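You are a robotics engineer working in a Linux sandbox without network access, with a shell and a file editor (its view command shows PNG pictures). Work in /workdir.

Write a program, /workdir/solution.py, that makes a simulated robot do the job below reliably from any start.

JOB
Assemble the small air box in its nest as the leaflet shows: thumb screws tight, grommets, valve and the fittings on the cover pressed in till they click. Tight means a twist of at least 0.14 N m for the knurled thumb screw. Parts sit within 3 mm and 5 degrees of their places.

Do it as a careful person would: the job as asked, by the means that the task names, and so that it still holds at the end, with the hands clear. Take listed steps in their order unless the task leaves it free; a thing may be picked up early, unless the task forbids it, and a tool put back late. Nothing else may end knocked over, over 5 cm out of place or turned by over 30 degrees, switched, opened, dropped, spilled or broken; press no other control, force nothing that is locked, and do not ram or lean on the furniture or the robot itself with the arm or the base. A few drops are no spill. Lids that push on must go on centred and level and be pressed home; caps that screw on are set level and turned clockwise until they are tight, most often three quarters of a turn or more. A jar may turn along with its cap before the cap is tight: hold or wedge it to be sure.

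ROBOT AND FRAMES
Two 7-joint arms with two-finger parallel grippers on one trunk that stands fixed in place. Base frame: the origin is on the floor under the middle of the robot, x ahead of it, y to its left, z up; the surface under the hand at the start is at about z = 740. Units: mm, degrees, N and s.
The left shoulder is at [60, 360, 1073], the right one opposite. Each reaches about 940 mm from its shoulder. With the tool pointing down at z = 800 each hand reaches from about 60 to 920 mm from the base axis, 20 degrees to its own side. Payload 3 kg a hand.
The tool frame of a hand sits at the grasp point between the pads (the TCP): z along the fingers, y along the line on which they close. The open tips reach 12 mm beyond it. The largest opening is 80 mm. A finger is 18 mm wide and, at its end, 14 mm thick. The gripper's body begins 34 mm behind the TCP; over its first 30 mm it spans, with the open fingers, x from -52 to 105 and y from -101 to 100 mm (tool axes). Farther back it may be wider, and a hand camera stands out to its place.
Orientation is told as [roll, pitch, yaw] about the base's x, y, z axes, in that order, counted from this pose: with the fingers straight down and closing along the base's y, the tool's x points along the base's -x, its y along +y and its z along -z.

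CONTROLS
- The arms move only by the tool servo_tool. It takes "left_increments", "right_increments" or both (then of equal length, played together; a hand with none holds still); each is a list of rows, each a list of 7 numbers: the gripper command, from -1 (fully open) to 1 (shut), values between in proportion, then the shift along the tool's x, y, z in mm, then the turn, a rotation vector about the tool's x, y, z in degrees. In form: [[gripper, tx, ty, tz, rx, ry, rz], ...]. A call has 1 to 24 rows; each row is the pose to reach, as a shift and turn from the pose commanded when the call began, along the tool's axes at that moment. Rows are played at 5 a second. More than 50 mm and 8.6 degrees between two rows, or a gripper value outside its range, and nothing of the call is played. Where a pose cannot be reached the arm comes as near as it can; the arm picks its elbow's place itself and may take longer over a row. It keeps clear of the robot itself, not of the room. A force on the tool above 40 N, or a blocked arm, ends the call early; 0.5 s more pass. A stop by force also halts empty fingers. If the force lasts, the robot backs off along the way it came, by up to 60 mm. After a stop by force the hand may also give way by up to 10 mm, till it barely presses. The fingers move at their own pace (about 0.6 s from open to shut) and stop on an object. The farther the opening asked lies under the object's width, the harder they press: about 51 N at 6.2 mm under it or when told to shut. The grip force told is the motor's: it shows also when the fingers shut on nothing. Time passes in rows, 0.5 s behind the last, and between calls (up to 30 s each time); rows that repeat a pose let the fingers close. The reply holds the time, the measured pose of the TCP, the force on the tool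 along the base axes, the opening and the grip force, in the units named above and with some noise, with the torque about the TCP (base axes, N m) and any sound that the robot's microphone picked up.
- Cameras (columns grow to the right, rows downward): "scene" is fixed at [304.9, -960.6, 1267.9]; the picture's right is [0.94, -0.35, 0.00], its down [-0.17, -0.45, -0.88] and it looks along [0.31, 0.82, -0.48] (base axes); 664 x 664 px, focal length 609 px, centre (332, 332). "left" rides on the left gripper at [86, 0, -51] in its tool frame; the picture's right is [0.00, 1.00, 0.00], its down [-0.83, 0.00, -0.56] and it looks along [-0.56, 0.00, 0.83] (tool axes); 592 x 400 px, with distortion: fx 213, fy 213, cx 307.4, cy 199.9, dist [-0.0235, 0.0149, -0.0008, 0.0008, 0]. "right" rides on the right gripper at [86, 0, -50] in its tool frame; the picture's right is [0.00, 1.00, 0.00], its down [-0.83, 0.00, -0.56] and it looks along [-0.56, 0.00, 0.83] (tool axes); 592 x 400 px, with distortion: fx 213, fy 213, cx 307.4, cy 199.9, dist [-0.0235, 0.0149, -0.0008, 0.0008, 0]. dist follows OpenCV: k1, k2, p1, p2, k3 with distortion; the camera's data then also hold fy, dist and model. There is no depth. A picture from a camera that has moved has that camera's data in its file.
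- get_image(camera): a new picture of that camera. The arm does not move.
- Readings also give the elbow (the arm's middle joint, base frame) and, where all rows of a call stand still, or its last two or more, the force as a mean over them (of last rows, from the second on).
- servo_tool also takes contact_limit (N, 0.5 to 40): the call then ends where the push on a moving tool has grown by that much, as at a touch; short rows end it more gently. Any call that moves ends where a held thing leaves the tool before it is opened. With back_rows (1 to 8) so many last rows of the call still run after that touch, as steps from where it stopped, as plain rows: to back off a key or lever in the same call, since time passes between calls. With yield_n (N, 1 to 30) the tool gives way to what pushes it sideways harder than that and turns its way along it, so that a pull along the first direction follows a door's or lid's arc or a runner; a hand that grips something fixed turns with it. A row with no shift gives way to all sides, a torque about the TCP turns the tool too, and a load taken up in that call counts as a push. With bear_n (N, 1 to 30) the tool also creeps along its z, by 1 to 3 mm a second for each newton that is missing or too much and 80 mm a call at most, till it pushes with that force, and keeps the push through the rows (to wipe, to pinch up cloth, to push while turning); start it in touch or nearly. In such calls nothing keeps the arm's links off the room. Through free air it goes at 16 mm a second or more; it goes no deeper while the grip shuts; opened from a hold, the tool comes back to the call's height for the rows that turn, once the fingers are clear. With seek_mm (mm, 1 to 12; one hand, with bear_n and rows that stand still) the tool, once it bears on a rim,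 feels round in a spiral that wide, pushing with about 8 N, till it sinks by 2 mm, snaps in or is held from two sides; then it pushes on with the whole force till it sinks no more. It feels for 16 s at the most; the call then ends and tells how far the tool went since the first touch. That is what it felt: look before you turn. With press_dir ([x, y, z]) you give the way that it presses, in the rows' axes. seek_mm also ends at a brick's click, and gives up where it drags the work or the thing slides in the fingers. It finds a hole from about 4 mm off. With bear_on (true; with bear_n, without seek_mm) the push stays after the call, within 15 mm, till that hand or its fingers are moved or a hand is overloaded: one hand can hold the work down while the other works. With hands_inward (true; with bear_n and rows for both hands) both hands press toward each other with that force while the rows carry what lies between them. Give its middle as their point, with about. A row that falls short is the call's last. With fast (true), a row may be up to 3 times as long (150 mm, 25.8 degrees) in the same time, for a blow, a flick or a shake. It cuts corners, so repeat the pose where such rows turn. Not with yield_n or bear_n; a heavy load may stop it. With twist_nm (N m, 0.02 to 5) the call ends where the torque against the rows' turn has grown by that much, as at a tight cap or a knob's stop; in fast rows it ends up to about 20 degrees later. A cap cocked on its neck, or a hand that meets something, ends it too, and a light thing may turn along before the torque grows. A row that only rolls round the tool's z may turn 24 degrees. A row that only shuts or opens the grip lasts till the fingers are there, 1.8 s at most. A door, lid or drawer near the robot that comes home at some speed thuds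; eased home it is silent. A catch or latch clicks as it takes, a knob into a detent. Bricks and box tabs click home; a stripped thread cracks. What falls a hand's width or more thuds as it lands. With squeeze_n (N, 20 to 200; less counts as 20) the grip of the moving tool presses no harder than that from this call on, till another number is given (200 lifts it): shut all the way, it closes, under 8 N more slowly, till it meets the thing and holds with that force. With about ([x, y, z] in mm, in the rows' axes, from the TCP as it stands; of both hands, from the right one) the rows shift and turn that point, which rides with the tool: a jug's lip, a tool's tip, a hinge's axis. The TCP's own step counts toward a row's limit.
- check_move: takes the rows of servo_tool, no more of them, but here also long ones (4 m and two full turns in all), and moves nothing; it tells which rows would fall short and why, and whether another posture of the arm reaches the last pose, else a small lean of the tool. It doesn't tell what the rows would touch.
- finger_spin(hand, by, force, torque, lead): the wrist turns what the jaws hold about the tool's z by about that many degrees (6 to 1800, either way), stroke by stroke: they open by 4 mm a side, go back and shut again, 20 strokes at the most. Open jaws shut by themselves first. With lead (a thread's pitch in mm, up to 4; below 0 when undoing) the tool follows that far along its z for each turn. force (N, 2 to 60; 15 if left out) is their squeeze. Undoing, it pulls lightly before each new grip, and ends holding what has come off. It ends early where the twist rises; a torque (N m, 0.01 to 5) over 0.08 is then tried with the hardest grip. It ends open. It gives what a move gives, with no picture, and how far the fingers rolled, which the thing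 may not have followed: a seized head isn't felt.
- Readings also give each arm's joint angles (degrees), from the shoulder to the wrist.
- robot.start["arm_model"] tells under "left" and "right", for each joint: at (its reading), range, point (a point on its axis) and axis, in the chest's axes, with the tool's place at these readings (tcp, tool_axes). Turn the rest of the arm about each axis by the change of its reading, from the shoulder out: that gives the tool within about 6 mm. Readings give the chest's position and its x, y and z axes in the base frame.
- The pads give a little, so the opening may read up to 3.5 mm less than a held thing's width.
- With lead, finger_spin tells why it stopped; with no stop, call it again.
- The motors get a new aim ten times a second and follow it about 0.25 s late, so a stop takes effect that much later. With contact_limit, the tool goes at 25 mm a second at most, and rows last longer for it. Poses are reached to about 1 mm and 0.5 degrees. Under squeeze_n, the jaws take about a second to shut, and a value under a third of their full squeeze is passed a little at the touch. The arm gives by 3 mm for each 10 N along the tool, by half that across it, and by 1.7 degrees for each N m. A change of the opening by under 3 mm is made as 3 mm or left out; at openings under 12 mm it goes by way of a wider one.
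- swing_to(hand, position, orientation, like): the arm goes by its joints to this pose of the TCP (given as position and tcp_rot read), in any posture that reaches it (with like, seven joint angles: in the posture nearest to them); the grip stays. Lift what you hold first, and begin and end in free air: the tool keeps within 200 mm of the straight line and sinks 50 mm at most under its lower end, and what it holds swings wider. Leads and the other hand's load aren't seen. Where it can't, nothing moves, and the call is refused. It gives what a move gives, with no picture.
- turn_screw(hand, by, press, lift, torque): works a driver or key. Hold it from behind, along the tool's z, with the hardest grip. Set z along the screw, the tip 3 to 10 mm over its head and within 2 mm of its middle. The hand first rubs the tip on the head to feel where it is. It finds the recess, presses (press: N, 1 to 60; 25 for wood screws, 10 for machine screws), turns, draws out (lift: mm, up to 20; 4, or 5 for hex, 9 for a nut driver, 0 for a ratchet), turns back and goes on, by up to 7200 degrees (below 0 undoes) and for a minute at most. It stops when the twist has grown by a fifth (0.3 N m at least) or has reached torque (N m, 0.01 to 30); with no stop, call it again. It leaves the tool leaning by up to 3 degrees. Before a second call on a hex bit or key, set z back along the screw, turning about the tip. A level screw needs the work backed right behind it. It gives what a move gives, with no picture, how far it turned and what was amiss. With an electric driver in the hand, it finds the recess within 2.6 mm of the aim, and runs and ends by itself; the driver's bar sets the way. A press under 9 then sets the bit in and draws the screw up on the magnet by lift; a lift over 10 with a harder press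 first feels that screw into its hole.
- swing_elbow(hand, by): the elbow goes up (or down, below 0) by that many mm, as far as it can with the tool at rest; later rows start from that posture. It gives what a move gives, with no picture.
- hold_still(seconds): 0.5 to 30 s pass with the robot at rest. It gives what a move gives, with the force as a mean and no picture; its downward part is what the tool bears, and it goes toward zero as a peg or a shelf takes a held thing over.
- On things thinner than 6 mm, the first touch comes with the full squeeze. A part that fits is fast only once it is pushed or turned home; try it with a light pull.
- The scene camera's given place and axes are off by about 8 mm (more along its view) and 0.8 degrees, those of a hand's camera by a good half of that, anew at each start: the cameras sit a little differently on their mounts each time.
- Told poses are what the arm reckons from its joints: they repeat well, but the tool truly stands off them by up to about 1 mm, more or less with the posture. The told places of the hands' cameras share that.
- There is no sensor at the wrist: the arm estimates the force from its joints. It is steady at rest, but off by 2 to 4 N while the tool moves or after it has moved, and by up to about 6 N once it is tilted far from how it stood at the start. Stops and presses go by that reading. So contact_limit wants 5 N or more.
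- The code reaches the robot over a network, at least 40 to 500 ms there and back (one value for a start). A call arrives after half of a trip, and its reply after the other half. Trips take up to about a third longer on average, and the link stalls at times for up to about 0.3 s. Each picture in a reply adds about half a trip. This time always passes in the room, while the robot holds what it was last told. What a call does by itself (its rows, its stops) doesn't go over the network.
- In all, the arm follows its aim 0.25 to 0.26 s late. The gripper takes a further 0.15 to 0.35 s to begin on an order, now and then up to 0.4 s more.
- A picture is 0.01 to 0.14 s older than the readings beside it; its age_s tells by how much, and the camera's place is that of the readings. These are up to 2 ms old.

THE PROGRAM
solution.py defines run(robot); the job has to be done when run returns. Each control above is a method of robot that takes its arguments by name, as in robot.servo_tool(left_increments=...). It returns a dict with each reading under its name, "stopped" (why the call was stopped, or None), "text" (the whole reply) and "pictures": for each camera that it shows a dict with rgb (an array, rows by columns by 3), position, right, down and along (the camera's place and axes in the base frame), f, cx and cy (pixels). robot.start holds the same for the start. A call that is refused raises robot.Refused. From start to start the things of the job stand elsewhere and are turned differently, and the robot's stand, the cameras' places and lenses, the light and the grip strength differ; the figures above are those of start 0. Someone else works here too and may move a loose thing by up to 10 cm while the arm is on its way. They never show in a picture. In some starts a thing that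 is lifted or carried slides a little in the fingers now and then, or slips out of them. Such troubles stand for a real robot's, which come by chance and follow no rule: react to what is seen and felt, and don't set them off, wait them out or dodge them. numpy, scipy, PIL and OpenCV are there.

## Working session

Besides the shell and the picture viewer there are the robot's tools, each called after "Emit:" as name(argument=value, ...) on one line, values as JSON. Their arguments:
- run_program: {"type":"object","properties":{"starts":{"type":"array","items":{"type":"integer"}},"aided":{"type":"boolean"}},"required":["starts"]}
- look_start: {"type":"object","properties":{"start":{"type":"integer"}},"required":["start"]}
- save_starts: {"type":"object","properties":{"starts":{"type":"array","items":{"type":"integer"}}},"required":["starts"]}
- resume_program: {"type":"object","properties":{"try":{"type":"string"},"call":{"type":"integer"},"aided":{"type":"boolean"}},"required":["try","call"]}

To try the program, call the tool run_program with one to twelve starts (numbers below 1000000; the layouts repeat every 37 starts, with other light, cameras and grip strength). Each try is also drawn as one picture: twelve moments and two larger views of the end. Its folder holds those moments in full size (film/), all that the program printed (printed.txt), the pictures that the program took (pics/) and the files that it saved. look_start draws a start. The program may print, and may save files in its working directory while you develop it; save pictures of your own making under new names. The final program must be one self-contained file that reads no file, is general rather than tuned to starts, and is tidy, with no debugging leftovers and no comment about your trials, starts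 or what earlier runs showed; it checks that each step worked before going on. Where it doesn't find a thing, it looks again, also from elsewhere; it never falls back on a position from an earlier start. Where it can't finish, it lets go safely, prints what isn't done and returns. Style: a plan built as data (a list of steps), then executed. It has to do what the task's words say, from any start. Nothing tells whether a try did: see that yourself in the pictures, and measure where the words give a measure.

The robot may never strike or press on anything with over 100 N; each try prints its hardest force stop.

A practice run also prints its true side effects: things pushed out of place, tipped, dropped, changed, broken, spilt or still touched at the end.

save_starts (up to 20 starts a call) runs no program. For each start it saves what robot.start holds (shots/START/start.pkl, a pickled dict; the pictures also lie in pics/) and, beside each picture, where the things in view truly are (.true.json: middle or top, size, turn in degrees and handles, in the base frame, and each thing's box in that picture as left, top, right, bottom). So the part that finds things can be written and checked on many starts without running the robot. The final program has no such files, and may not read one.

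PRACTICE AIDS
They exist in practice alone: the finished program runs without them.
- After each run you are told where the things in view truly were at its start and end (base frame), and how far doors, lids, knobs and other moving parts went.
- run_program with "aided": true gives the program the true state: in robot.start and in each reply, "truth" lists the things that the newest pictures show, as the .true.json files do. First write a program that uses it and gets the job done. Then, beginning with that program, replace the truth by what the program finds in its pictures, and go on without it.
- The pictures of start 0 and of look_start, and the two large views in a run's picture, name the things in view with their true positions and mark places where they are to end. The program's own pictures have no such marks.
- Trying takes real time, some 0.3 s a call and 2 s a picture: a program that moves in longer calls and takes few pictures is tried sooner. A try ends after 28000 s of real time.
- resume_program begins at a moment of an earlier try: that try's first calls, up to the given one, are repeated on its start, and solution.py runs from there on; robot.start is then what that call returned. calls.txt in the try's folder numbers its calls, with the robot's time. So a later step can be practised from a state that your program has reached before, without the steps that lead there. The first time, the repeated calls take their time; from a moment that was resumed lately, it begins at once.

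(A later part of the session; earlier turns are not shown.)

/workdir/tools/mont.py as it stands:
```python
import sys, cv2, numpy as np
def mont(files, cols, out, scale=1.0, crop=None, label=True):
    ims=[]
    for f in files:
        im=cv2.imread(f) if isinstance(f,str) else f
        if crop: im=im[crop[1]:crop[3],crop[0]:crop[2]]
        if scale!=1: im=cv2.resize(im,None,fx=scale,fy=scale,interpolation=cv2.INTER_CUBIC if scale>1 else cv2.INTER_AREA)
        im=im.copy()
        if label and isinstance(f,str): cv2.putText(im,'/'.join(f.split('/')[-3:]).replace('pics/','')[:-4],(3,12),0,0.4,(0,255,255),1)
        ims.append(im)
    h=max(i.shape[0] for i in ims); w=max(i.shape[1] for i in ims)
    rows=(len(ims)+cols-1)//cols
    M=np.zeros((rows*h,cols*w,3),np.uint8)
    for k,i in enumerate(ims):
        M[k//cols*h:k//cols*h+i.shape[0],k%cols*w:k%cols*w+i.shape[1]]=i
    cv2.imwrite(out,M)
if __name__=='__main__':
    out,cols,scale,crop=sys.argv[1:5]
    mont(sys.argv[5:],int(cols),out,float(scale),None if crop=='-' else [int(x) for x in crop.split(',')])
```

View /workdir/v/a.png

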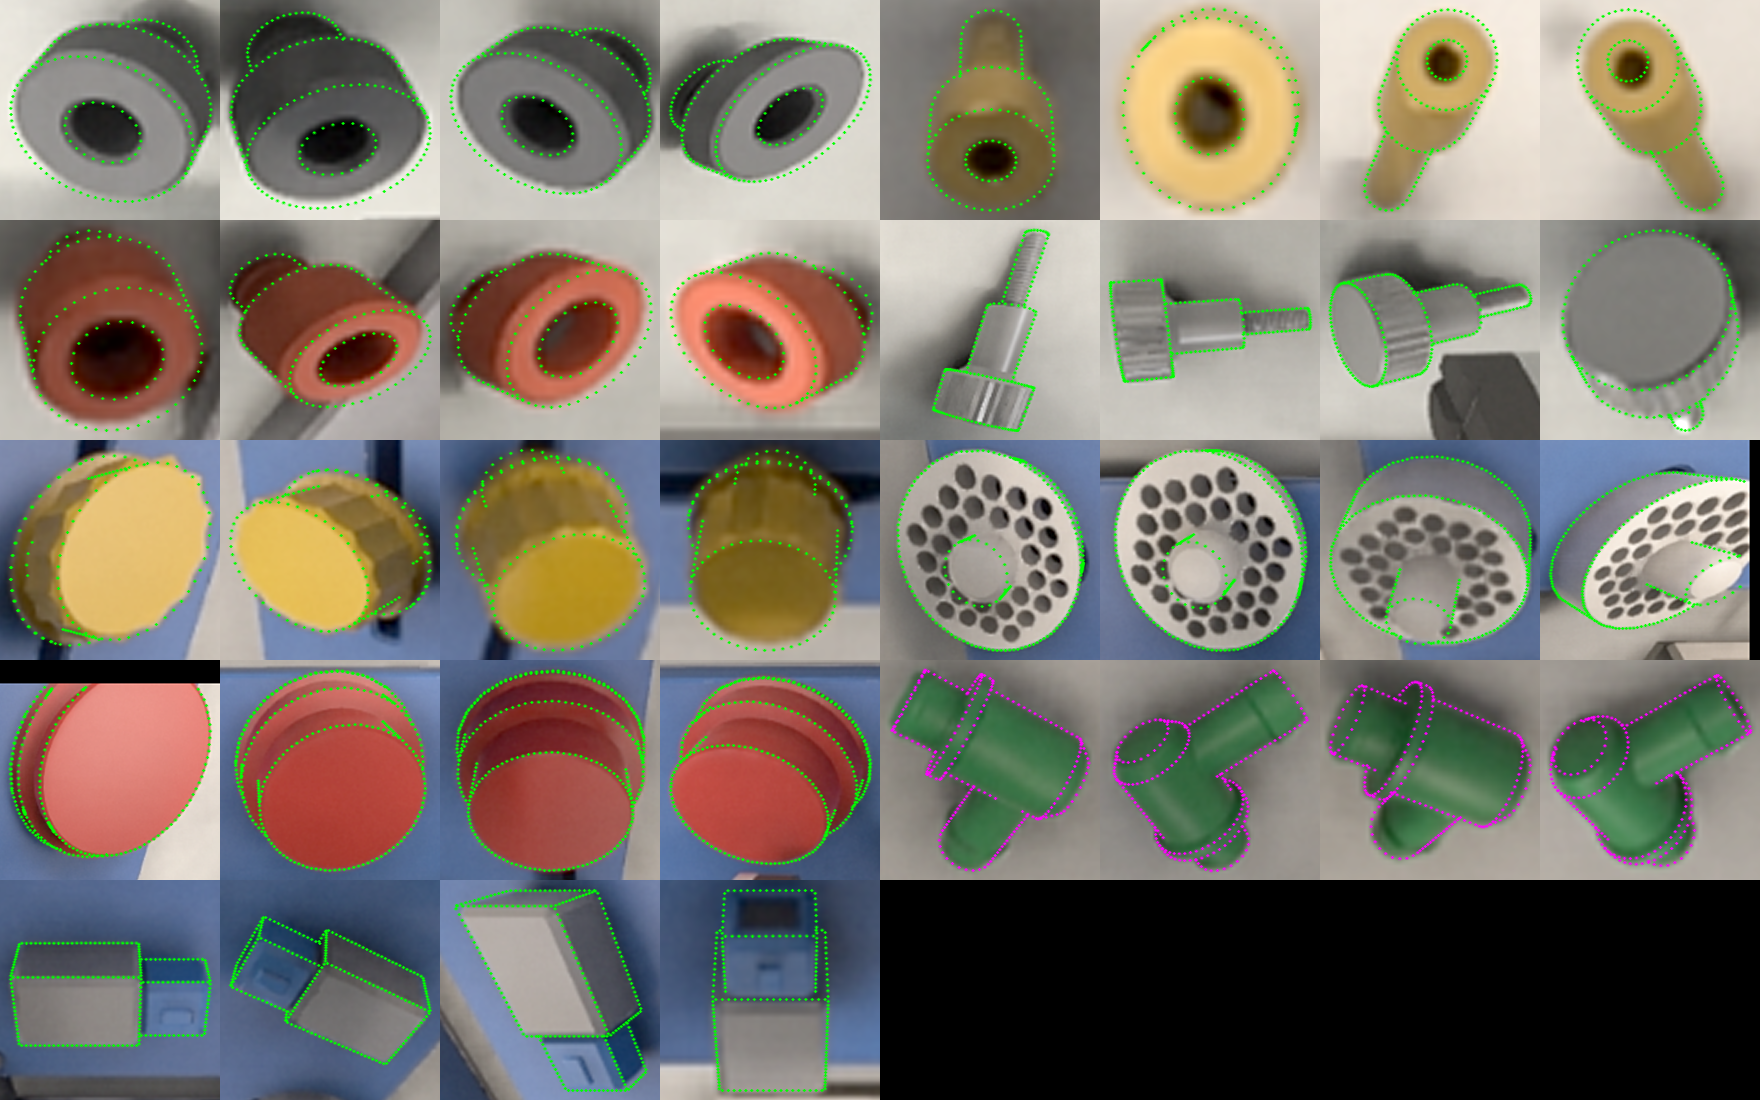

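View /workdir/v/b.png

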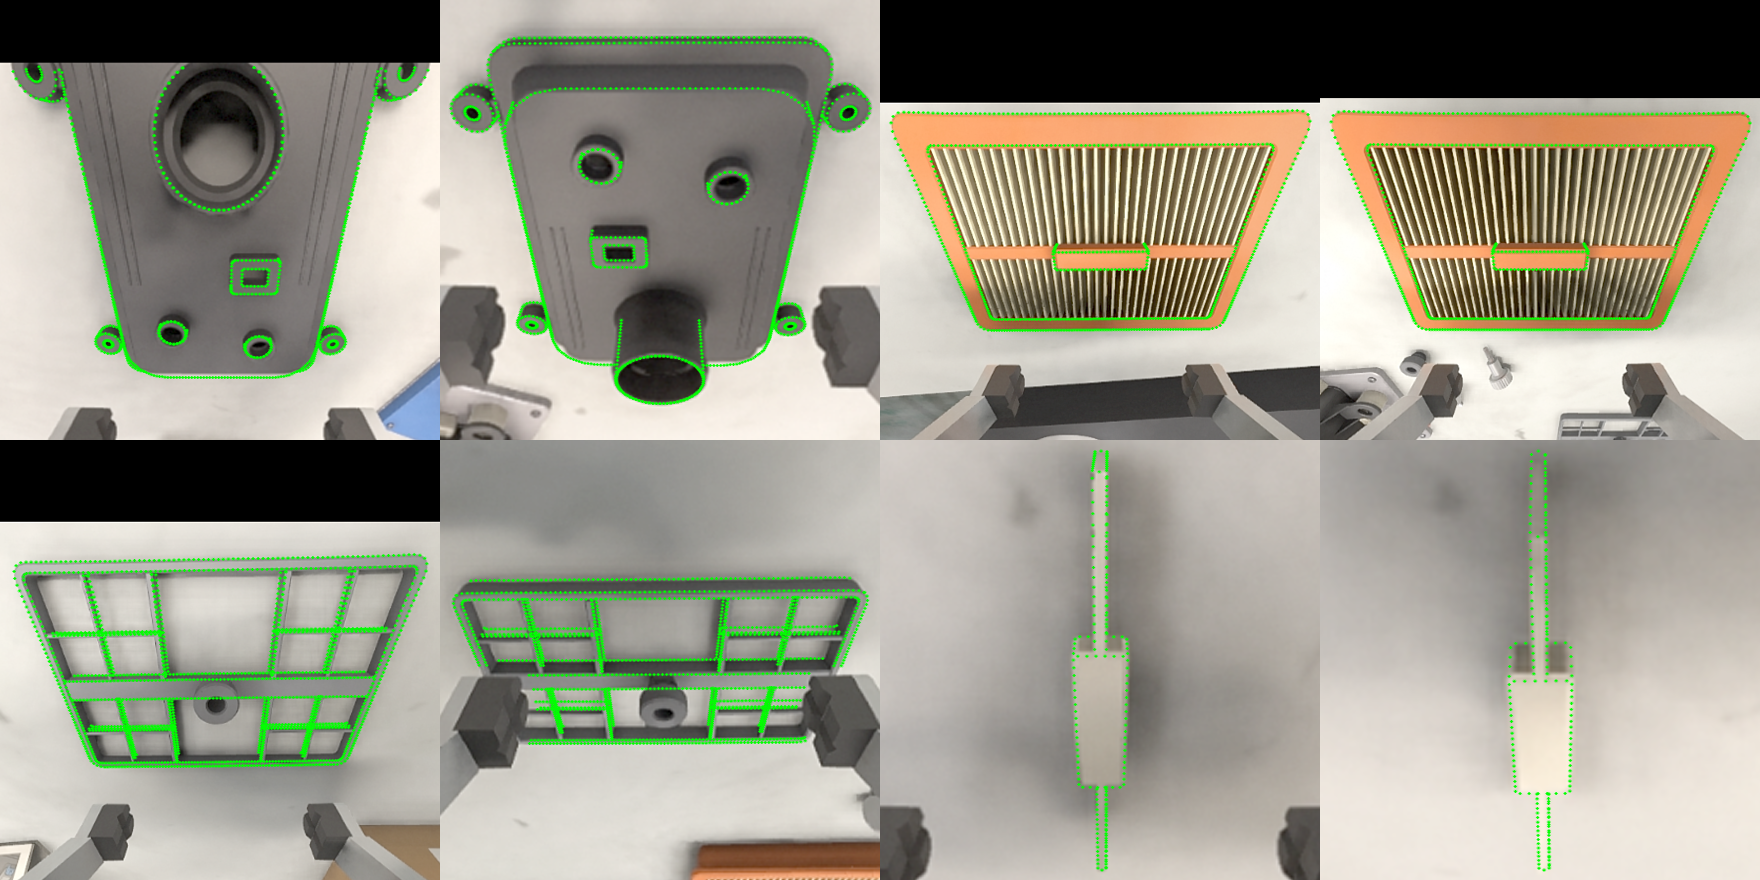

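```bash
cd /workdir; ls; cat src/10_geom.py src/20_shape.py
```

```text
exp
pics
runs
shots
solution.py
src
start0
tools
v
import itertools
from dataclasses import dataclass, field

import cv2
import numpy as np
from scipy import ndimage
from scipy.spatial.transform import Rotation

cv2.setNumThreads(1)

# ------------------------------------------------------------------ geometry

X, Y, Z = np.eye(3)
DOWN = np.diag([-1.0, 1.0, -1.0])       # the tool's axes at roll = pitch = yaw = 0
TABLE = 740.0


def unit(v):
    return v / np.maximum(np.linalg.norm(v, axis=-1, keepdims=True), 1e-9)


def turn(axis, degrees):
    return Rotation.from_rotvec(np.multiply.outer(np.radians(degrees), axis)).as_matrix()


def rotvec(R):
    return Rotation.from_matrix(R).as_rotvec(degrees=True)


def angle(a, b):
    return np.degrees(np.arccos(np.clip(np.sum(unit(a) * unit(b), -1), -1, 1)))


def swing(a, b):
    """The least rotation that takes direction a to direction b."""
    axis = np.cross(a, b)
    if np.linalg.norm(axis) < 1e-6:
        axis = np.cross(a, X if abs(a[0]) < 0.9 else Y)
    return turn(unit(axis), angle(a, b))


def frame(p=(0, 0, 0), R=np.eye(3)):
    T = np.zeros(np.broadcast_shapes(np.shape(p)[:-1], np.shape(R)[:-2]) + (4, 4))
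    T[..., :3, :3], T[..., :3, 3], T[..., 3, 3] = R, p, 1
    return T


def flat(x, y, z, yaw=0.0):
    return frame((x, y, z), turn(Z, yaw))


def inverse(T):
    R = np.swapaxes(T[..., :3, :3], -1, -2)
    return frame(-(R @ T[..., :3, 3:])[..., 0], R)


def place(T, points):
    return np.asarray(points, float) @ T[:3, :3].T + T[:3, 3]


def shifted(T, by):
    return frame(T[..., :3, 3] + by, T[..., :3, :3])


def twisted(T, R, about):
    """T turned by R about a point."""
    return frame(about + R @ (T[:3, 3] - about), R @ T[:3, :3])


def heading(T):
    return np.degrees(np.arctan2(T[1, 0], T[0, 0]))


def tilt(T):
    return angle(T[..., :3, 2], Z)


def gap(A, B):
    """Distance and angle between two frames."""
    return np.linalg.norm(A[:3, 3] - B[:3, 3]), np.linalg.norm(rotvec(A[:3, :3].T @ B[:3, :3]))


# -------------------------------------------------------------------- shapes

class Piece:
    """A convex body between two polygons. It hides and blocks if solid, and shows edges if drawn."""

    def __init__(self, low, high, at=(0, 0), T=np.eye(4), solid=True, drawn=True, hole=False, colour=None):
        self.low, self.high = place(T, low + (*at, 0)), place(T, high + (*at, 0))
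        self.solid, self.drawn, self.hole, self.colour = solid and not hole, drawn, hole, colour
        self.up = T[:3, 2]
        self.sides = unit(np.cross(np.roll(self.low, -1, 0) - self.low, self.high - self.low))
        self.normals = np.vstack([self.sides, self.up, -self.up])
        self.offsets = np.sum(self.normals * np.vstack([self.low, self.high[0], self.low[0]]), 1)

    def depth(self, points):
        return np.min(self.offsets - points @ self.normals.T, axis=1)

    def edges(self, step):
        """Rows of point, tangent, the two faces' normals and the length that each stands for."""
        up = np.broadcast_to(self.up, self.low.shape)
        sets = [(self.high, np.roll(self.high, -1, 0), up, up if self.hole else self.sides)]
        if not self.hole:
            sets += [(self.low, np.roll(self.low, -1, 0), -up, self.sides),
                     (self.low, self.high, np.roll(self.sides, 1, 0), self.sides)]
        a, b, n1, n2 = map(np.vstack, zip(*sets))
        length = np.linalg.norm(b - a, axis=1)
        count = np.maximum(1, (length / step + 0.43).astype(int))
        i = np.repeat(np.arange(len(a)), count)
        t = np.concatenate([(np.arange(n) + 0.5) / n for n in count])[:, None]
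        return np.c_[a[i] + (b - a)[i] * t, unit(b - a)[i], n1[i], n2[i], (length / count)[i]]

    def surface(self, step):
        """Rows of point and normal, spread over the faces."""
        def spread(a, b, count):
            return a + (b - a) * np.linspace(0, 1, count)[:, None, None]

        def count(a, b):
            return int(np.linalg.norm(a - b, axis=-1).max() / step) + 2

        rows = []
        for i, normal in enumerate(self.sides):
            a, b = np.array([self.low[i], self.high[i]]), np.array([self.low[i - len(self.low) + 1],
                                                                     self.high[i - len(self.low) + 1]])
            rims = spread(a, b, count(a, b))[:-1]
            rows.append((spread(rims[:, 0], rims[:, 1], count(*a)), normal))
        rims = np.vstack([wall[[0, -1]].transpose(1, 0, 2) for wall, _ in rows])
        for rim, normal in ((rims[:, 0], -self.up), (rims[:, 1], self.up)):
            rows.append((spread(rim, rim.mean(0), count(rim, rim.mean(0))), normal))
        rows = np.vstack([np.c_[p.reshape(-1, 3), np.tile(n, (p.size // 3, 1))] for p, n in rows])
        cells = np.c_[np.round(rows[:, :3] / (0.8 * step)), np.round(rows[:, 3:] @ self.up)]
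        return rows[np.sort(np.unique(cells, axis=0, return_index=True)[1])]


def rod(z0, z1, d0, d1=None, sides=24, **options):
    """A cylinder or cone, by its heights and diameters."""
    a = (np.arange(sides) + 0.5) * 2 * np.pi / sides
    ring = np.c_[np.cos(a), np.sin(a), 0 * a] / (1 + np.cos(np.pi / sides))
    return Piece(ring * d0 + z0 * Z, ring * (d1 or d0) + z1 * Z, **options)


def slab(z0, z1, lx, ly, corner=0.0, taper=0.0, **options):
    """A block, by its heights and sides; its corners may be round and its top smaller."""
    def outline(less, z):
        points = []
        for k, sign in enumerate(((1, 1), (-1, 1), (-1, -1), (1, -1))):
            for a in np.radians(90 * k + np.linspace(0, 90, 5 if corner else 1)):
                middle = np.multiply(sign, (lx / 2 - corner - less, ly / 2 - corner - less))
                points.append((middle[0] + corner * np.cos(a), middle[1] + corner * np.sin(a), z))
        return np.array(points)
    return Piece(outline(0, z0), outline(taper, z1), **options)


def bore(z, d, **options):
    return rod(z - 1, z, d, hole=True, **options)


def window(z, lx, ly, corner=0.0, **options):
    return slab(z - 1, z, lx, ly, corner, hole=True, **options)


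def lathe(*steps):
    """Rods stacked along z; each step is (height of its top, diameter[, top diameter])."""
    return [rod(z0, *step) for z0, step in zip([0] + [s[0] for s in steps], steps)]


ALONG_X = frame(R=turn(Y, 90))          # lays a piece's z along x; its "at" is then (-z, y)


class Shape:
    """A rigid thing: samples of its edges and its surface, and the planes that bound it."""

    def __init__(self, pieces, step=2.0):
        self.solids = [p for p in pieces if p.solid]
        self.normals = np.vstack([p.normals for p in self.solids])
        self.offsets = np.concatenate([p.offsets for p in self.solids])
        self.firsts = np.cumsum([0] + [len(p.offsets) for p in self.solids[:-1]])
        drawn = [(p, p.edges(step)) for p in pieces if p.drawn]
        rows = np.vstack([e for _, e in drawn])
        holes = np.concatenate([[p.hole] * len(e) for p, e in drawn])
        keep = self.depth(rows[:, :3] + 0.2 * unit(rows[:, 6:9] + rows[:, 9:12])) < 0
        for a, b in ((6, 9), (9, 6)):       # where pieces join flush there is no edge
            keep &= holes | (self.depth(rows[:, :3] + 0.4 * rows[:, a:a + 3] - 0.1 * rows[:, b:b + 3]) < 0) \
                | (np.sum(rows[:, 6:9] * rows[:, 9:12], 1) > 0.8)
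        self.points, self.tangents, self.face1, self.face2, self.lengths = np.split(rows[keep], [3, 6, 9, 12], 1)
        self.lengths = self.lengths[:, 0]
        self.sharp = holes[keep] | (np.sum(self.face1 * self.face2, 1) < 0.8)
        faces = [(p, p.surface(max(step, 2.5))) for p in self.solids]
        rows = np.vstack([s for _, s in faces])
        outer = self.depth(rows[:, :3] + 0.3 * rows[:, 3:]) < 0
        self.skin, self.skin_normals = rows[outer, :3], rows[outer, 3:]
        self.skin_colours = np.array([p.colour or "" for p, s in faces for _ in s])[outer]
        self.middle = (self.skin.min(0) + self.skin.max(0)) / 2
        self.radius = np.linalg.norm(self.skin - self.middle, axis=1).max()

    def depth(self, points):
        """How far points lie inside the shape (below 0: outside)."""
        return np.max([p.depth(points) for p in self.solids], axis=0)

    def hides(self, points, eye, slack=0.3):
        """Which points the shape hides from the eye (both in the shape's frame)."""
        if not len(points):
            return np.zeros(0, bool)
        normals, room = self.normals.astype("f4"), (self.offsets - slack - self.normals @ eye).astype("f4")
        closing = (points - eye).astype("f4") @ normals.T
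        t = room / np.where(np.abs(closing) < 1e-6, np.float32(1e-6), closing)
        enter = np.maximum.reduceat(np.where(closing <= -1e-6, t, np.float32(0)), self.firsts, axis=1)
        leave = np.minimum.reduceat(np.where(closing > -1e-6, t, np.float32(1)), self.firsts, axis=1)
        return np.any(enter < leave, axis=1)

    def outline(self, eye):
        """The edge samples that the eye sees, and which of them are on the silhouette."""
        sight = eye - self.points
        front1, front2 = np.sum(self.face1 * sight, 1) > 0, np.sum(self.face2 * sight, 1) > 0
        i = np.flatnonzero((front1 != front2) | (self.sharp & front1))
        i = i[~self.hides(self.points[i], eye)]
        return i, (front1 != front2)[i]
```

```bash
cd /workdir; cat src/30_view.py; cat tools/dev.py; cat exp/base.py
```

```text
# ------------------------------------------------------------------ pictures

def hand_boxes(opening):
    """The hand as boxes (low corner, high corner) in the tool frame."""
    boxes = [((-32, -101, -100), (32, 101, -34)), ((66, -16, -74), (105, 16, -40))]
    for side in (1, -1):
        for x, inner, outer, z0, z1 in ((9, 0, 14, -6, 12), (10, 4, 20, -16, -6), (10.5, 8, 27, -34, -16)):
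            y0, y1 = sorted((side * (opening / 2 + inner), side * (opening / 2 + outer)))
            boxes.append(((-x, y0, z0), (x, y1, z1)))
    return np.array(boxes, float)


def sample(image, uv, how=cv2.INTER_LINEAR):
    """The image's values at pixel positions (0 outside it)."""
    at = np.asarray(uv, "f4").reshape(-1, 2)
    padded = np.pad(at, ((0, -len(at) % 256 or 256), (0, 0))).reshape(-1, 256, 2)
    values = cv2.remap(image, padded, None, how).reshape(-1, *image.shape[2:])
    return values[:len(at)].reshape(uv.shape[:-1] + image.shape[2:])


class View:
    """A picture with its camera. The mount holds the correction to the camera's told place."""

    def __init__(self, picture, mount, tool=None, opening=80.0):
        self.rgb, self.mount, self.tool, self.opening = picture["rgb"], mount, tool, opening
        u, _, vt = np.linalg.svd(np.array([picture[k] for k in ("right", "down", "along")], float).T)
        self.told = frame(picture["position"], u @ vt)
        self.f = np.array([picture["f"], picture.get("fy", picture["f"])], float)
        self.centre = np.array([picture["cx"], picture["cy"]], float)
        self.dist = np.array(picture.get("dist", [0] * 5), float)
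        self._edges = self._free = self._colours = None

    @property
    def pose(self):
        return self.told @ self.mount

    @property
    def eye(self):
        return self.pose[:3, 3]

    def project(self, points):
        pose = self.pose
        q = (points - pose[:3, 3]) @ pose[:3, :3]
        z = np.maximum(q[..., 2], 1e-3)
        x, y = np.clip(q[..., 0] / z, -2.5, 2.5), np.clip(q[..., 1] / z, -2.5, 2.5)
        k1, k2, p1, p2, k3 = self.dist
        r2 = x * x + y * y
        radial = 1 + r2 * (k1 + r2 * (k2 + r2 * k3))
        return np.stack([x * radial + 2 * p1 * x * y + p2 * (r2 + 2 * x * x),
                         y * radial + p1 * (r2 + 2 * y * y) + 2 * p2 * x * y], -1) * self.f + self.centre

    def rays(self, uv):
        xy = cv2.undistortPoints(((np.reshape(uv, (-1, 1, 2)) - self.centre) / self.f), np.eye(3), self.dist)
        return unit(np.c_[xy[:, 0], np.ones(len(xy))]) @ self.pose[:3, :3].T

    @property
    def free(self):
        """Where the picture is not covered by the camera's own hand."""
        if self._free is None:
            self._free = np.zeros(self.rgb.shape[:2], "u1")
            self._free[3:-3, 3:-3] = 1
            if self.tool is not None:
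                covered = np.zeros_like(self._free)
                covered[352:] = 1
                for box in hand_boxes(self.opening)[2:]:
                    corners = place(self.tool, list(itertools.product(*box.T)))
                    cv2.fillConvexPoly(covered, cv2.convexHull(np.round(self.project(corners)).astype("i4")), 1)
                self._free[cv2.dilate(covered, np.ones((7, 7), "u1")) > 0] = 0
        return self._free

    def shows(self, points):
        return sample(self.free, self.project(points), cv2.INTER_NEAREST) > 0

    @property
    def edges(self):
        """Each pixel's relative contrast, as a vector at twice its gradient's angle."""
        if self._edges is None:
            image = cv2.GaussianBlur(self.rgb.astype("f4"), (0, 0), 0.6)
            gx, gy = (cv2.Scharr(image, -1, *d, scale=1 / 32) for d in ((1, 0), (0, 1)))
            doubled = np.dstack([(gx * gx - gy * gy).mean(2), (2 * gx * gy).mean(2)])
            level = cv2.blur(image.mean(2), (5, 5)) + 60
            self._edges = doubled / (np.sqrt(np.hypot(doubled[..., 0], doubled[..., 1]) + 1e-6) * level)[..., None]
        return self._edges

    def forget(self):
        self._edges = self._colours = None


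FAINT = 0.02        # the relative contrast at which an edge counts half


@dataclass(eq=False)
class Thing:
    kind: str
    shape: Shape
    pose: np.ndarray
    score: float = 0.0

    @property
    def middle(self):
        return place(self.pose, self.shape.middle)

    @property
    def skin(self):
        return place(self.pose, self.shape.skin)

    def at(self, pose):
        return Thing(self.kind, self.shape, pose, self.score)

    def hides(self, points, eye):
        back = inverse(self.pose)
        sight, middle = unit(points - eye), self.middle - eye
        near = np.flatnonzero((np.linalg.norm(np.cross(sight, middle), axis=1) < self.shape.radius)
                              & (np.linalg.norm(points - eye, axis=1) > np.linalg.norm(middle) - self.shape.radius))
        hidden = np.zeros(len(points), bool)
        hidden[near] = self.shape.hides(place(back, points[near]), place(back, eye))
        return hidden


def seen_edges(thing, view, others=()):
    """The thing's edge samples that a view should show, and the weight of each."""
    i, silhouette = thing.shape.outline(place(inverse(thing.pose), view.eye))
    points = place(thing.pose, thing.shape.points[i])
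    keep = view.shows(points)
    for other in others:
        keep[keep] = ~other.hides(points[keep], view.eye)
    return i[keep], (thing.shape.lengths[i] * np.where(silhouette, 1.0, 0.6))[keep]


def edge_pixels(thing, view, i):
    """Edge samples as points, pixels, normals in the picture and pixels per mm along those normals."""
    points = place(thing.pose, thing.shape.points[i])
    uv = view.project(points)
    slopes = np.stack([view.project(points + 0.1 * axis) - uv for axis in (X, Y, Z)], -1) * 10
    along = unit(np.einsum("nij,nj->ni", slopes, thing.shape.tangents[i] @ thing.pose[:3, :3].T))
    normals = np.c_[-along[:, 1], along[:, 0]]
    return points, uv, normals, np.einsum("ni,nij->nj", normals, slopes)


def doubled(normals):
    return np.stack([normals[..., 0] ** 2 - normals[..., 1] ** 2, 2 * normals[..., 0] * normals[..., 1]], -1)


def match_edges(thing, view, i, reach):
    """Looks for each edge sample across its line: its point, pixels per mm, offset in pixels and strength."""
    points, uv, normals, slopes = edge_pixels(thing, view, i)
    steps = np.arange(-np.ceil(reach) - 1, np.ceil(reach) + 2)
    contrast = np.sum(sample(view.edges, uv[:, None] + normals[:, None] * steps[:, None])
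                      * doubled(normals)[:, None], -1).clip(0)
    before, here, after = contrast[:, :-2], contrast[:, 1:-1], contrast[:, 2:]
    strength = np.where((here >= before) & (here > after), here ** 2 / (here ** 2 + FAINT ** 2), 0)
    offsets = steps[1:-1] + 0.5 * (after - before) / np.maximum(2 * here - before - after, 1e-6)
    best = np.argmax(strength * (0.3 + here) / (1 + (offsets / (0.6 * reach)) ** 2), axis=1)
    rows = np.arange(len(i))
    return points, slopes, offsets[rows, best].clip(-reach - 1, reach + 1), strength[rows, best]


def robust_solve(J, offsets, weights, scale, prior, wish=0.0):
    """Least squares with outliers weighed down; prior is each unknown's stiffness toward its wish."""
    x = np.zeros(J.shape[1])
    for _ in range(3):
        w = weights / (1 + ((offsets - J @ x) / scale) ** 2) ** 2
        x = np.linalg.solve(J.T @ (J * w[:, None]) + np.diag(prior), J.T @ (w * offsets) + prior * wish)
    return x


def motion_rows(points, slopes, about):
    """Pixels per mm of shift and per degree of turn about a point."""
    return np.c_[slopes, np.radians(np.cross(points - about, slopes))]


def nudged(T, x, about):
    return shifted(twisted(T, turn(unit(x[3:]), np.linalg.norm(x[3:])), about), x[:3])


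ANY_WAY = np.array([1, 1, 1, 0.1, 0.1, 0.1]) * 0.3      # stiffness against shifts and turns in a fit
LEVEL = np.array([0.3, 0.3, 0.3, 1e9, 1e9, 0.03])
RESTING = np.array([0.3, 0.3, 1e9, 1e9, 1e9, 0.03])


def fit(thing, views, others=(), reaches=(6, 4, 3, 2, 1.5), stiff=ANY_WAY):
    """The thing moved onto the edges in the views. Its score is the share of its edges that are there."""
    thing = thing.at(thing.pose)
    others = [o for o in others if o is not thing]
    seen = looked_from = None
    for reach in reaches:
        if seen is None or gap(looked_from, thing.pose)[0] > 3 or gap(looked_from, thing.pose)[1] > 4:
            seen, looked_from = [(v, *seen_edges(thing, v, others)) for v in views], thing.pose
            seen = [s for s in seen if len(s[1]) > 5]
        if not seen:
            thing.score = 0.0
            return thing
        points, slopes, offsets, strength = map(np.concatenate,
                                                zip(*(match_edges(thing, v, i, reach) for v, i, _ in seen)))
        weights = np.concatenate([w for _, _, w in seen])
        J = motion_rows(points, slopes, thing.middle)
        x = robust_solve(J, offsets, weights * strength, max(0.7 * reach, 1.0), stiff)
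        thing.pose = nudged(thing.pose, x, thing.middle)
    thing.score = np.sum(weights * strength * np.exp(-0.5 * ((offsets - J @ x) / 0.8) ** 2)) / (weights.sum() + 15)
    return thing


def calibrate(things, views, reaches=(8, 6, 4, 3, 2, 2, 1.5)):
    """Fits level things and the mounts of the views' cameras together."""
    mounts = list({id(v.mount): v.mount for v in views}.values())
    prior = np.concatenate([LEVEL] * len(things) + [[0.5] * 3 + [20.0] * 3] * len(mounts))
    for reach in reaches:
        rows = []
        for k, thing in enumerate(things):
            for view in views:
                i, weights = seen_edges(thing, view, [t for t in things if t is not thing])
                if len(i) < 20:
                    continue
                points, slopes, offsets, strength = match_edges(thing, view, i, reach)
                J = np.zeros((len(i), len(prior)))
                J[:, 6 * k:6 * k + 6] = motion_rows(points, slopes, thing.middle)
                m = 6 * (len(things) + [id(a) for a in mounts].index(id(view.mount)))
                J[:, m:m + 6] = -motion_rows(place(inverse(view.pose), points), slopes @ view.pose[:3, :3], 0)
                rows.append((J, offsets, weights * strength))
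        x = robust_solve(*map(np.concatenate, zip(*rows)), max(0.7 * reach, 1.0), prior).reshape(-1, 6)
        for thing, step in zip(things, x):
            thing.pose = nudged(thing.pose, step, thing.middle)
        for mount, step in zip(mounts, x[len(things):]):
            mount[:] = mount @ nudged(np.eye(4), step, np.zeros(3))
    for view in views:
        view._free = None

import sys,pickle,glob,time,re; sys.path.insert(0,'/workdir/tools')
from mont import mont
for _f in sorted(glob.glob('/workdir/src/[1-8]*.py')): exec(compile(open(_f).read(),_f,'exec'))
np.set_printoptions(precision=2,suppress=True,linewidth=170)
def load_views(path,mounts=None):
    mounts=mounts or {'left':np.eye(4),'right':np.eye(4)}; out=[]
    for d in pickle.load(open(path,'rb')):
        v=View(d,mounts[d['side']],frame(d['p'],d['Rt']),d['w']); v.tag=d['tag']; v.side=d['side']; v.raw=d; out.append(v)
    return out,mounts
def overlay(view,things,others=(),focus=None,size=300,pad=1.35,gain=1.0,s=None):
    t=focus or things[0]; uv=view.project(t.skin); uv=uv.clip([0,0],view.rgb.shape[1::-1]); c=(uv.min(0)+uv.max(0))/2; h=max(np.ptp(uv,axis=0).max()/2*pad,12)
    if s: c=np.array(view.rgb.shape[1::-1])/2; k=s; sz=(int(2*c[0]*s),int(2*c[1]*s))
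    else: k=size/2/h; sz=(size,size)
    M=np.array([[k,0,sz[0]/2-k*c[0]],[0,k,sz[1]/2-k*c[1]]])
    im=cv2.warpAffine((255*(view.rgb[...,::-1]/255.)**(1/gain)).astype('u1'),M,sz,flags=cv2.INTER_CUBIC)
    for t in things:
        i,w=seen_edges(t,view,[o for o in list(others)+list(things) if o is not t])
        for p in view.project(place(t.pose,t.shape.points[i]))@M[:,:2].T+M[:,2]:
            cv2.circle(im,tuple(np.round(p*8).astype(int)),7,(255,0,255) if t.kind in('elbow',) else (0,255,0),-1,cv2.LINE_AA,3)
    return im
def near_views(t,views,k=8,dmax=260):
    l=[(np.linalg.norm(v.eye-t.middle),n) for n,v in enumerate(views) if v.shows(t.skin[::7]).mean()>(0.8 if t.shape.radius<45 else 0.4)]
    return [views[n] for d,n in sorted(l)[:k] if d<dmax]
class D:
    def __init__(s,d): s.__dict__.update(d)
def refine(models,reaches=(4,3,3,2,2,1.5,1.5),mounts=(),pr=1.0,quiet=False):
    """models: list of (make,P,fixed,step,[(thing,views,stiff,others)]). Optimises dimensions, poses and (optionally) mounts."""
    from scipy.spatial import cKDTree
    for reach in reaches:
        prior=[]; blocks=[]
        for make,P,fixed,step,inst in models:
            keys=[k for k in P if k not in fixed]
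            raw=lambda P:np.vstack([p.edges(step) for p in make(D(P)) if p.drawn])
            sh=Shape(make(D(P)),step); r0=raw(P); idx=cKDTree(r0[:,:12]).query(np.c_[sh.points,sh.tangents,sh.face1,sh.face2])[1]; dP=[]
            for k in keys:
                for e in (1e-5,-1e-5):
                    r=raw({**P,k:P[k]+e})
                    if len(r)==len(r0): break
                dP.append((r[idx,:3]-r0[idx,:3])/e if len(r)==len(r0) else 0*sh.points)
            dP=np.stack(dP,-1) if keys else np.zeros((len(idx),3,0))
            k0=len(prior); prior+=[pr]*len(keys); ii=[]
            for t,vs,s,o in inst: t.shape=sh; ii.append(len(prior)); prior+=list(s)
            blocks.append((keys,dP,k0,ii))
        m0=len(prior); prior+=([.5]*3+[20.]*3)*len(mounts); prior=np.array(prior); rows=[]
        for (make,P,fixed,step,inst),(keys,dP,k0,ii) in zip(models,blocks):
            for (t,vs,_,oth),n in zip(inst,ii):
                for v in vs:
                    i,w=seen_edges(t,v,oth)
                    if len(i)<6: continue
                    pts,sl,off,st=match_edges(t,v,i,reach); J=np.zeros((len(i),len(prior)),'f4'); J[:,n:n+6]=motion_rows(pts,sl,t.middle)
                    J[:,k0:k0+len(keys)]=np.einsum('ni,nik->nk',sl@t.pose[:3,:3],dP[i])
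                    for j,m in enumerate(mounts):
                        if v.mount is m: J[:,m0+6*j:m0+6*j+6]=-motion_rows(place(inverse(v.pose),pts),sl@v.pose[:3,:3],0)
                    rows.append((J,off,w*st))
        J,off,w=map(np.concatenate,zip(*rows)); x=robust_solve(J,off,w,max(.7*reach,1),prior)
        for (make,P,fixed,step,inst),(keys,dP,k0,ii) in zip(models,blocks):
            for (t,_,_,_),n in zip(inst,ii): t.pose=nudged(t.pose,x[n:n+6],t.middle)
            for k,d in zip(keys,x[k0:]): P[k]+=d
        for j,m in enumerate(mounts): m[:]=m@nudged(np.eye(4),x[m0+6*j:m0+6*j+6],np.zeros(3))
    for make,P,fixed,step,inst in models:
        sh=Shape(make(D(P)),step)
        for t,vs,s,o in inst: t.shape=sh; t.score=fit(t,vs,o,(1.5,),s).score
        if quiet: continue
        print(inst[0][0].kind,' '.join(f'{k}={v:.1f}' for k,v in P.items()))
        for t,_,_,_ in inst: print('   ',t.pose[:3,3],'mid',t.middle,'yaw %.1f tilt %.1f score %.2f'%(heading(t.pose),tilt(t.pose),t.score))
    for m in mounts: print('mount',m[:3,3],rotvec(m[:3,:3]))
    print('median off %.2f'%np.median(abs(off[w>0.3])))
def mk(kind,make,P,pose,step=1.5): return Thing(kind,Shape(make(D(P)),step),pose)
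import numpy as np, cv2, time, json, pickle
from scipy.spatial.transform import Rotation as Rot
np.set_printoptions(precision=1,suppress=True,linewidth=160)
R0=np.diag([-1.,1,-1])
def rpy(r,p,y): return Rot.from_euler('xyz',[r,p,y],degrees=True).as_matrix()@R0
class A:
    def __init__(s,robot,side):
        s.robot=robot; s.side=side; s.g=-1; s.read(robot.start)
    def read(s,r):
        s.r=r; k=s.side+'_'
        s.p=np.array(r[k+'position'],float); s.R=rpy(*r[k+'tcp_rot']); s.F=np.array(r[k+'force']); s.w=r[k+'gripper_width']; s.q=np.array(r[k+'joint angles']); s.T=np.array(r[k+'ft_torque'])
    def rows(s,ps):
        return [[float(g)]+[float(x) for x in s.R.T@(p-s.p)]+[float(x) for x in Rot.from_matrix(s.R.T@R).as_rotvec(degrees=True)] for g,p,R in ps]
    def play(s,ps,**kw):
        r=s.robot.servo_tool(**{s.side+'_increments':s.rows(ps)},**kw); s.read(r)
        s.g=ps[-1][0]
        extra={k:v for k,v in r.items() if not k.startswith(('left_','right_','chest','left joints','right joints','stops so far','stopped in')) and k not in('text','t','pictures','truth') and v is not None}
        if extra: print('  EXTRA',extra)
        return r
    def go(s,p=None,R=None,g=None,step=45,rstep=8,hold=1,**kw):
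        p=s.p if p is None else np.array(p,float); R=s.R if R is None else R; g=s.g if g is None else g
        rv=Rot.from_matrix(s.R.T@R).as_rotvec()
        n=int(max(1,np.ceil(np.linalg.norm(p-s.p)/step),np.ceil(np.degrees(np.linalg.norm(rv))/rstep)))
        ps=[(g,s.p+(p-s.p)*i/n,s.R@Rot.from_rotvec(rv*i/n).as_matrix()) for i in range(1,n+1)]
        ps+=[ps[-1]]*hold
        for i in range(0,len(ps),24):
            r=s.play(ps[i:i+24],**kw)
            if r['stopped']: break
        return r
    def pic(s,tag=''):
        r=s.robot.get_image(camera=s.side); d=dict(r['pictures'][s.side]); d.update(p=s.p,Rt=s.R,q=s.q,w=s.w,side=s.side,tag=tag,truth=r.get('truth'))
        PICS.append(d); return d
    def camto(s,c,R,**kw):
        return s.go(np.array(c,float)-R@np.array([86,0,-50.]),R,**kw)
PICS=[]
def save(): pickle.dump(PICS,open('views.pkl','wb'))
def gw(w): return 1-w/40.
```

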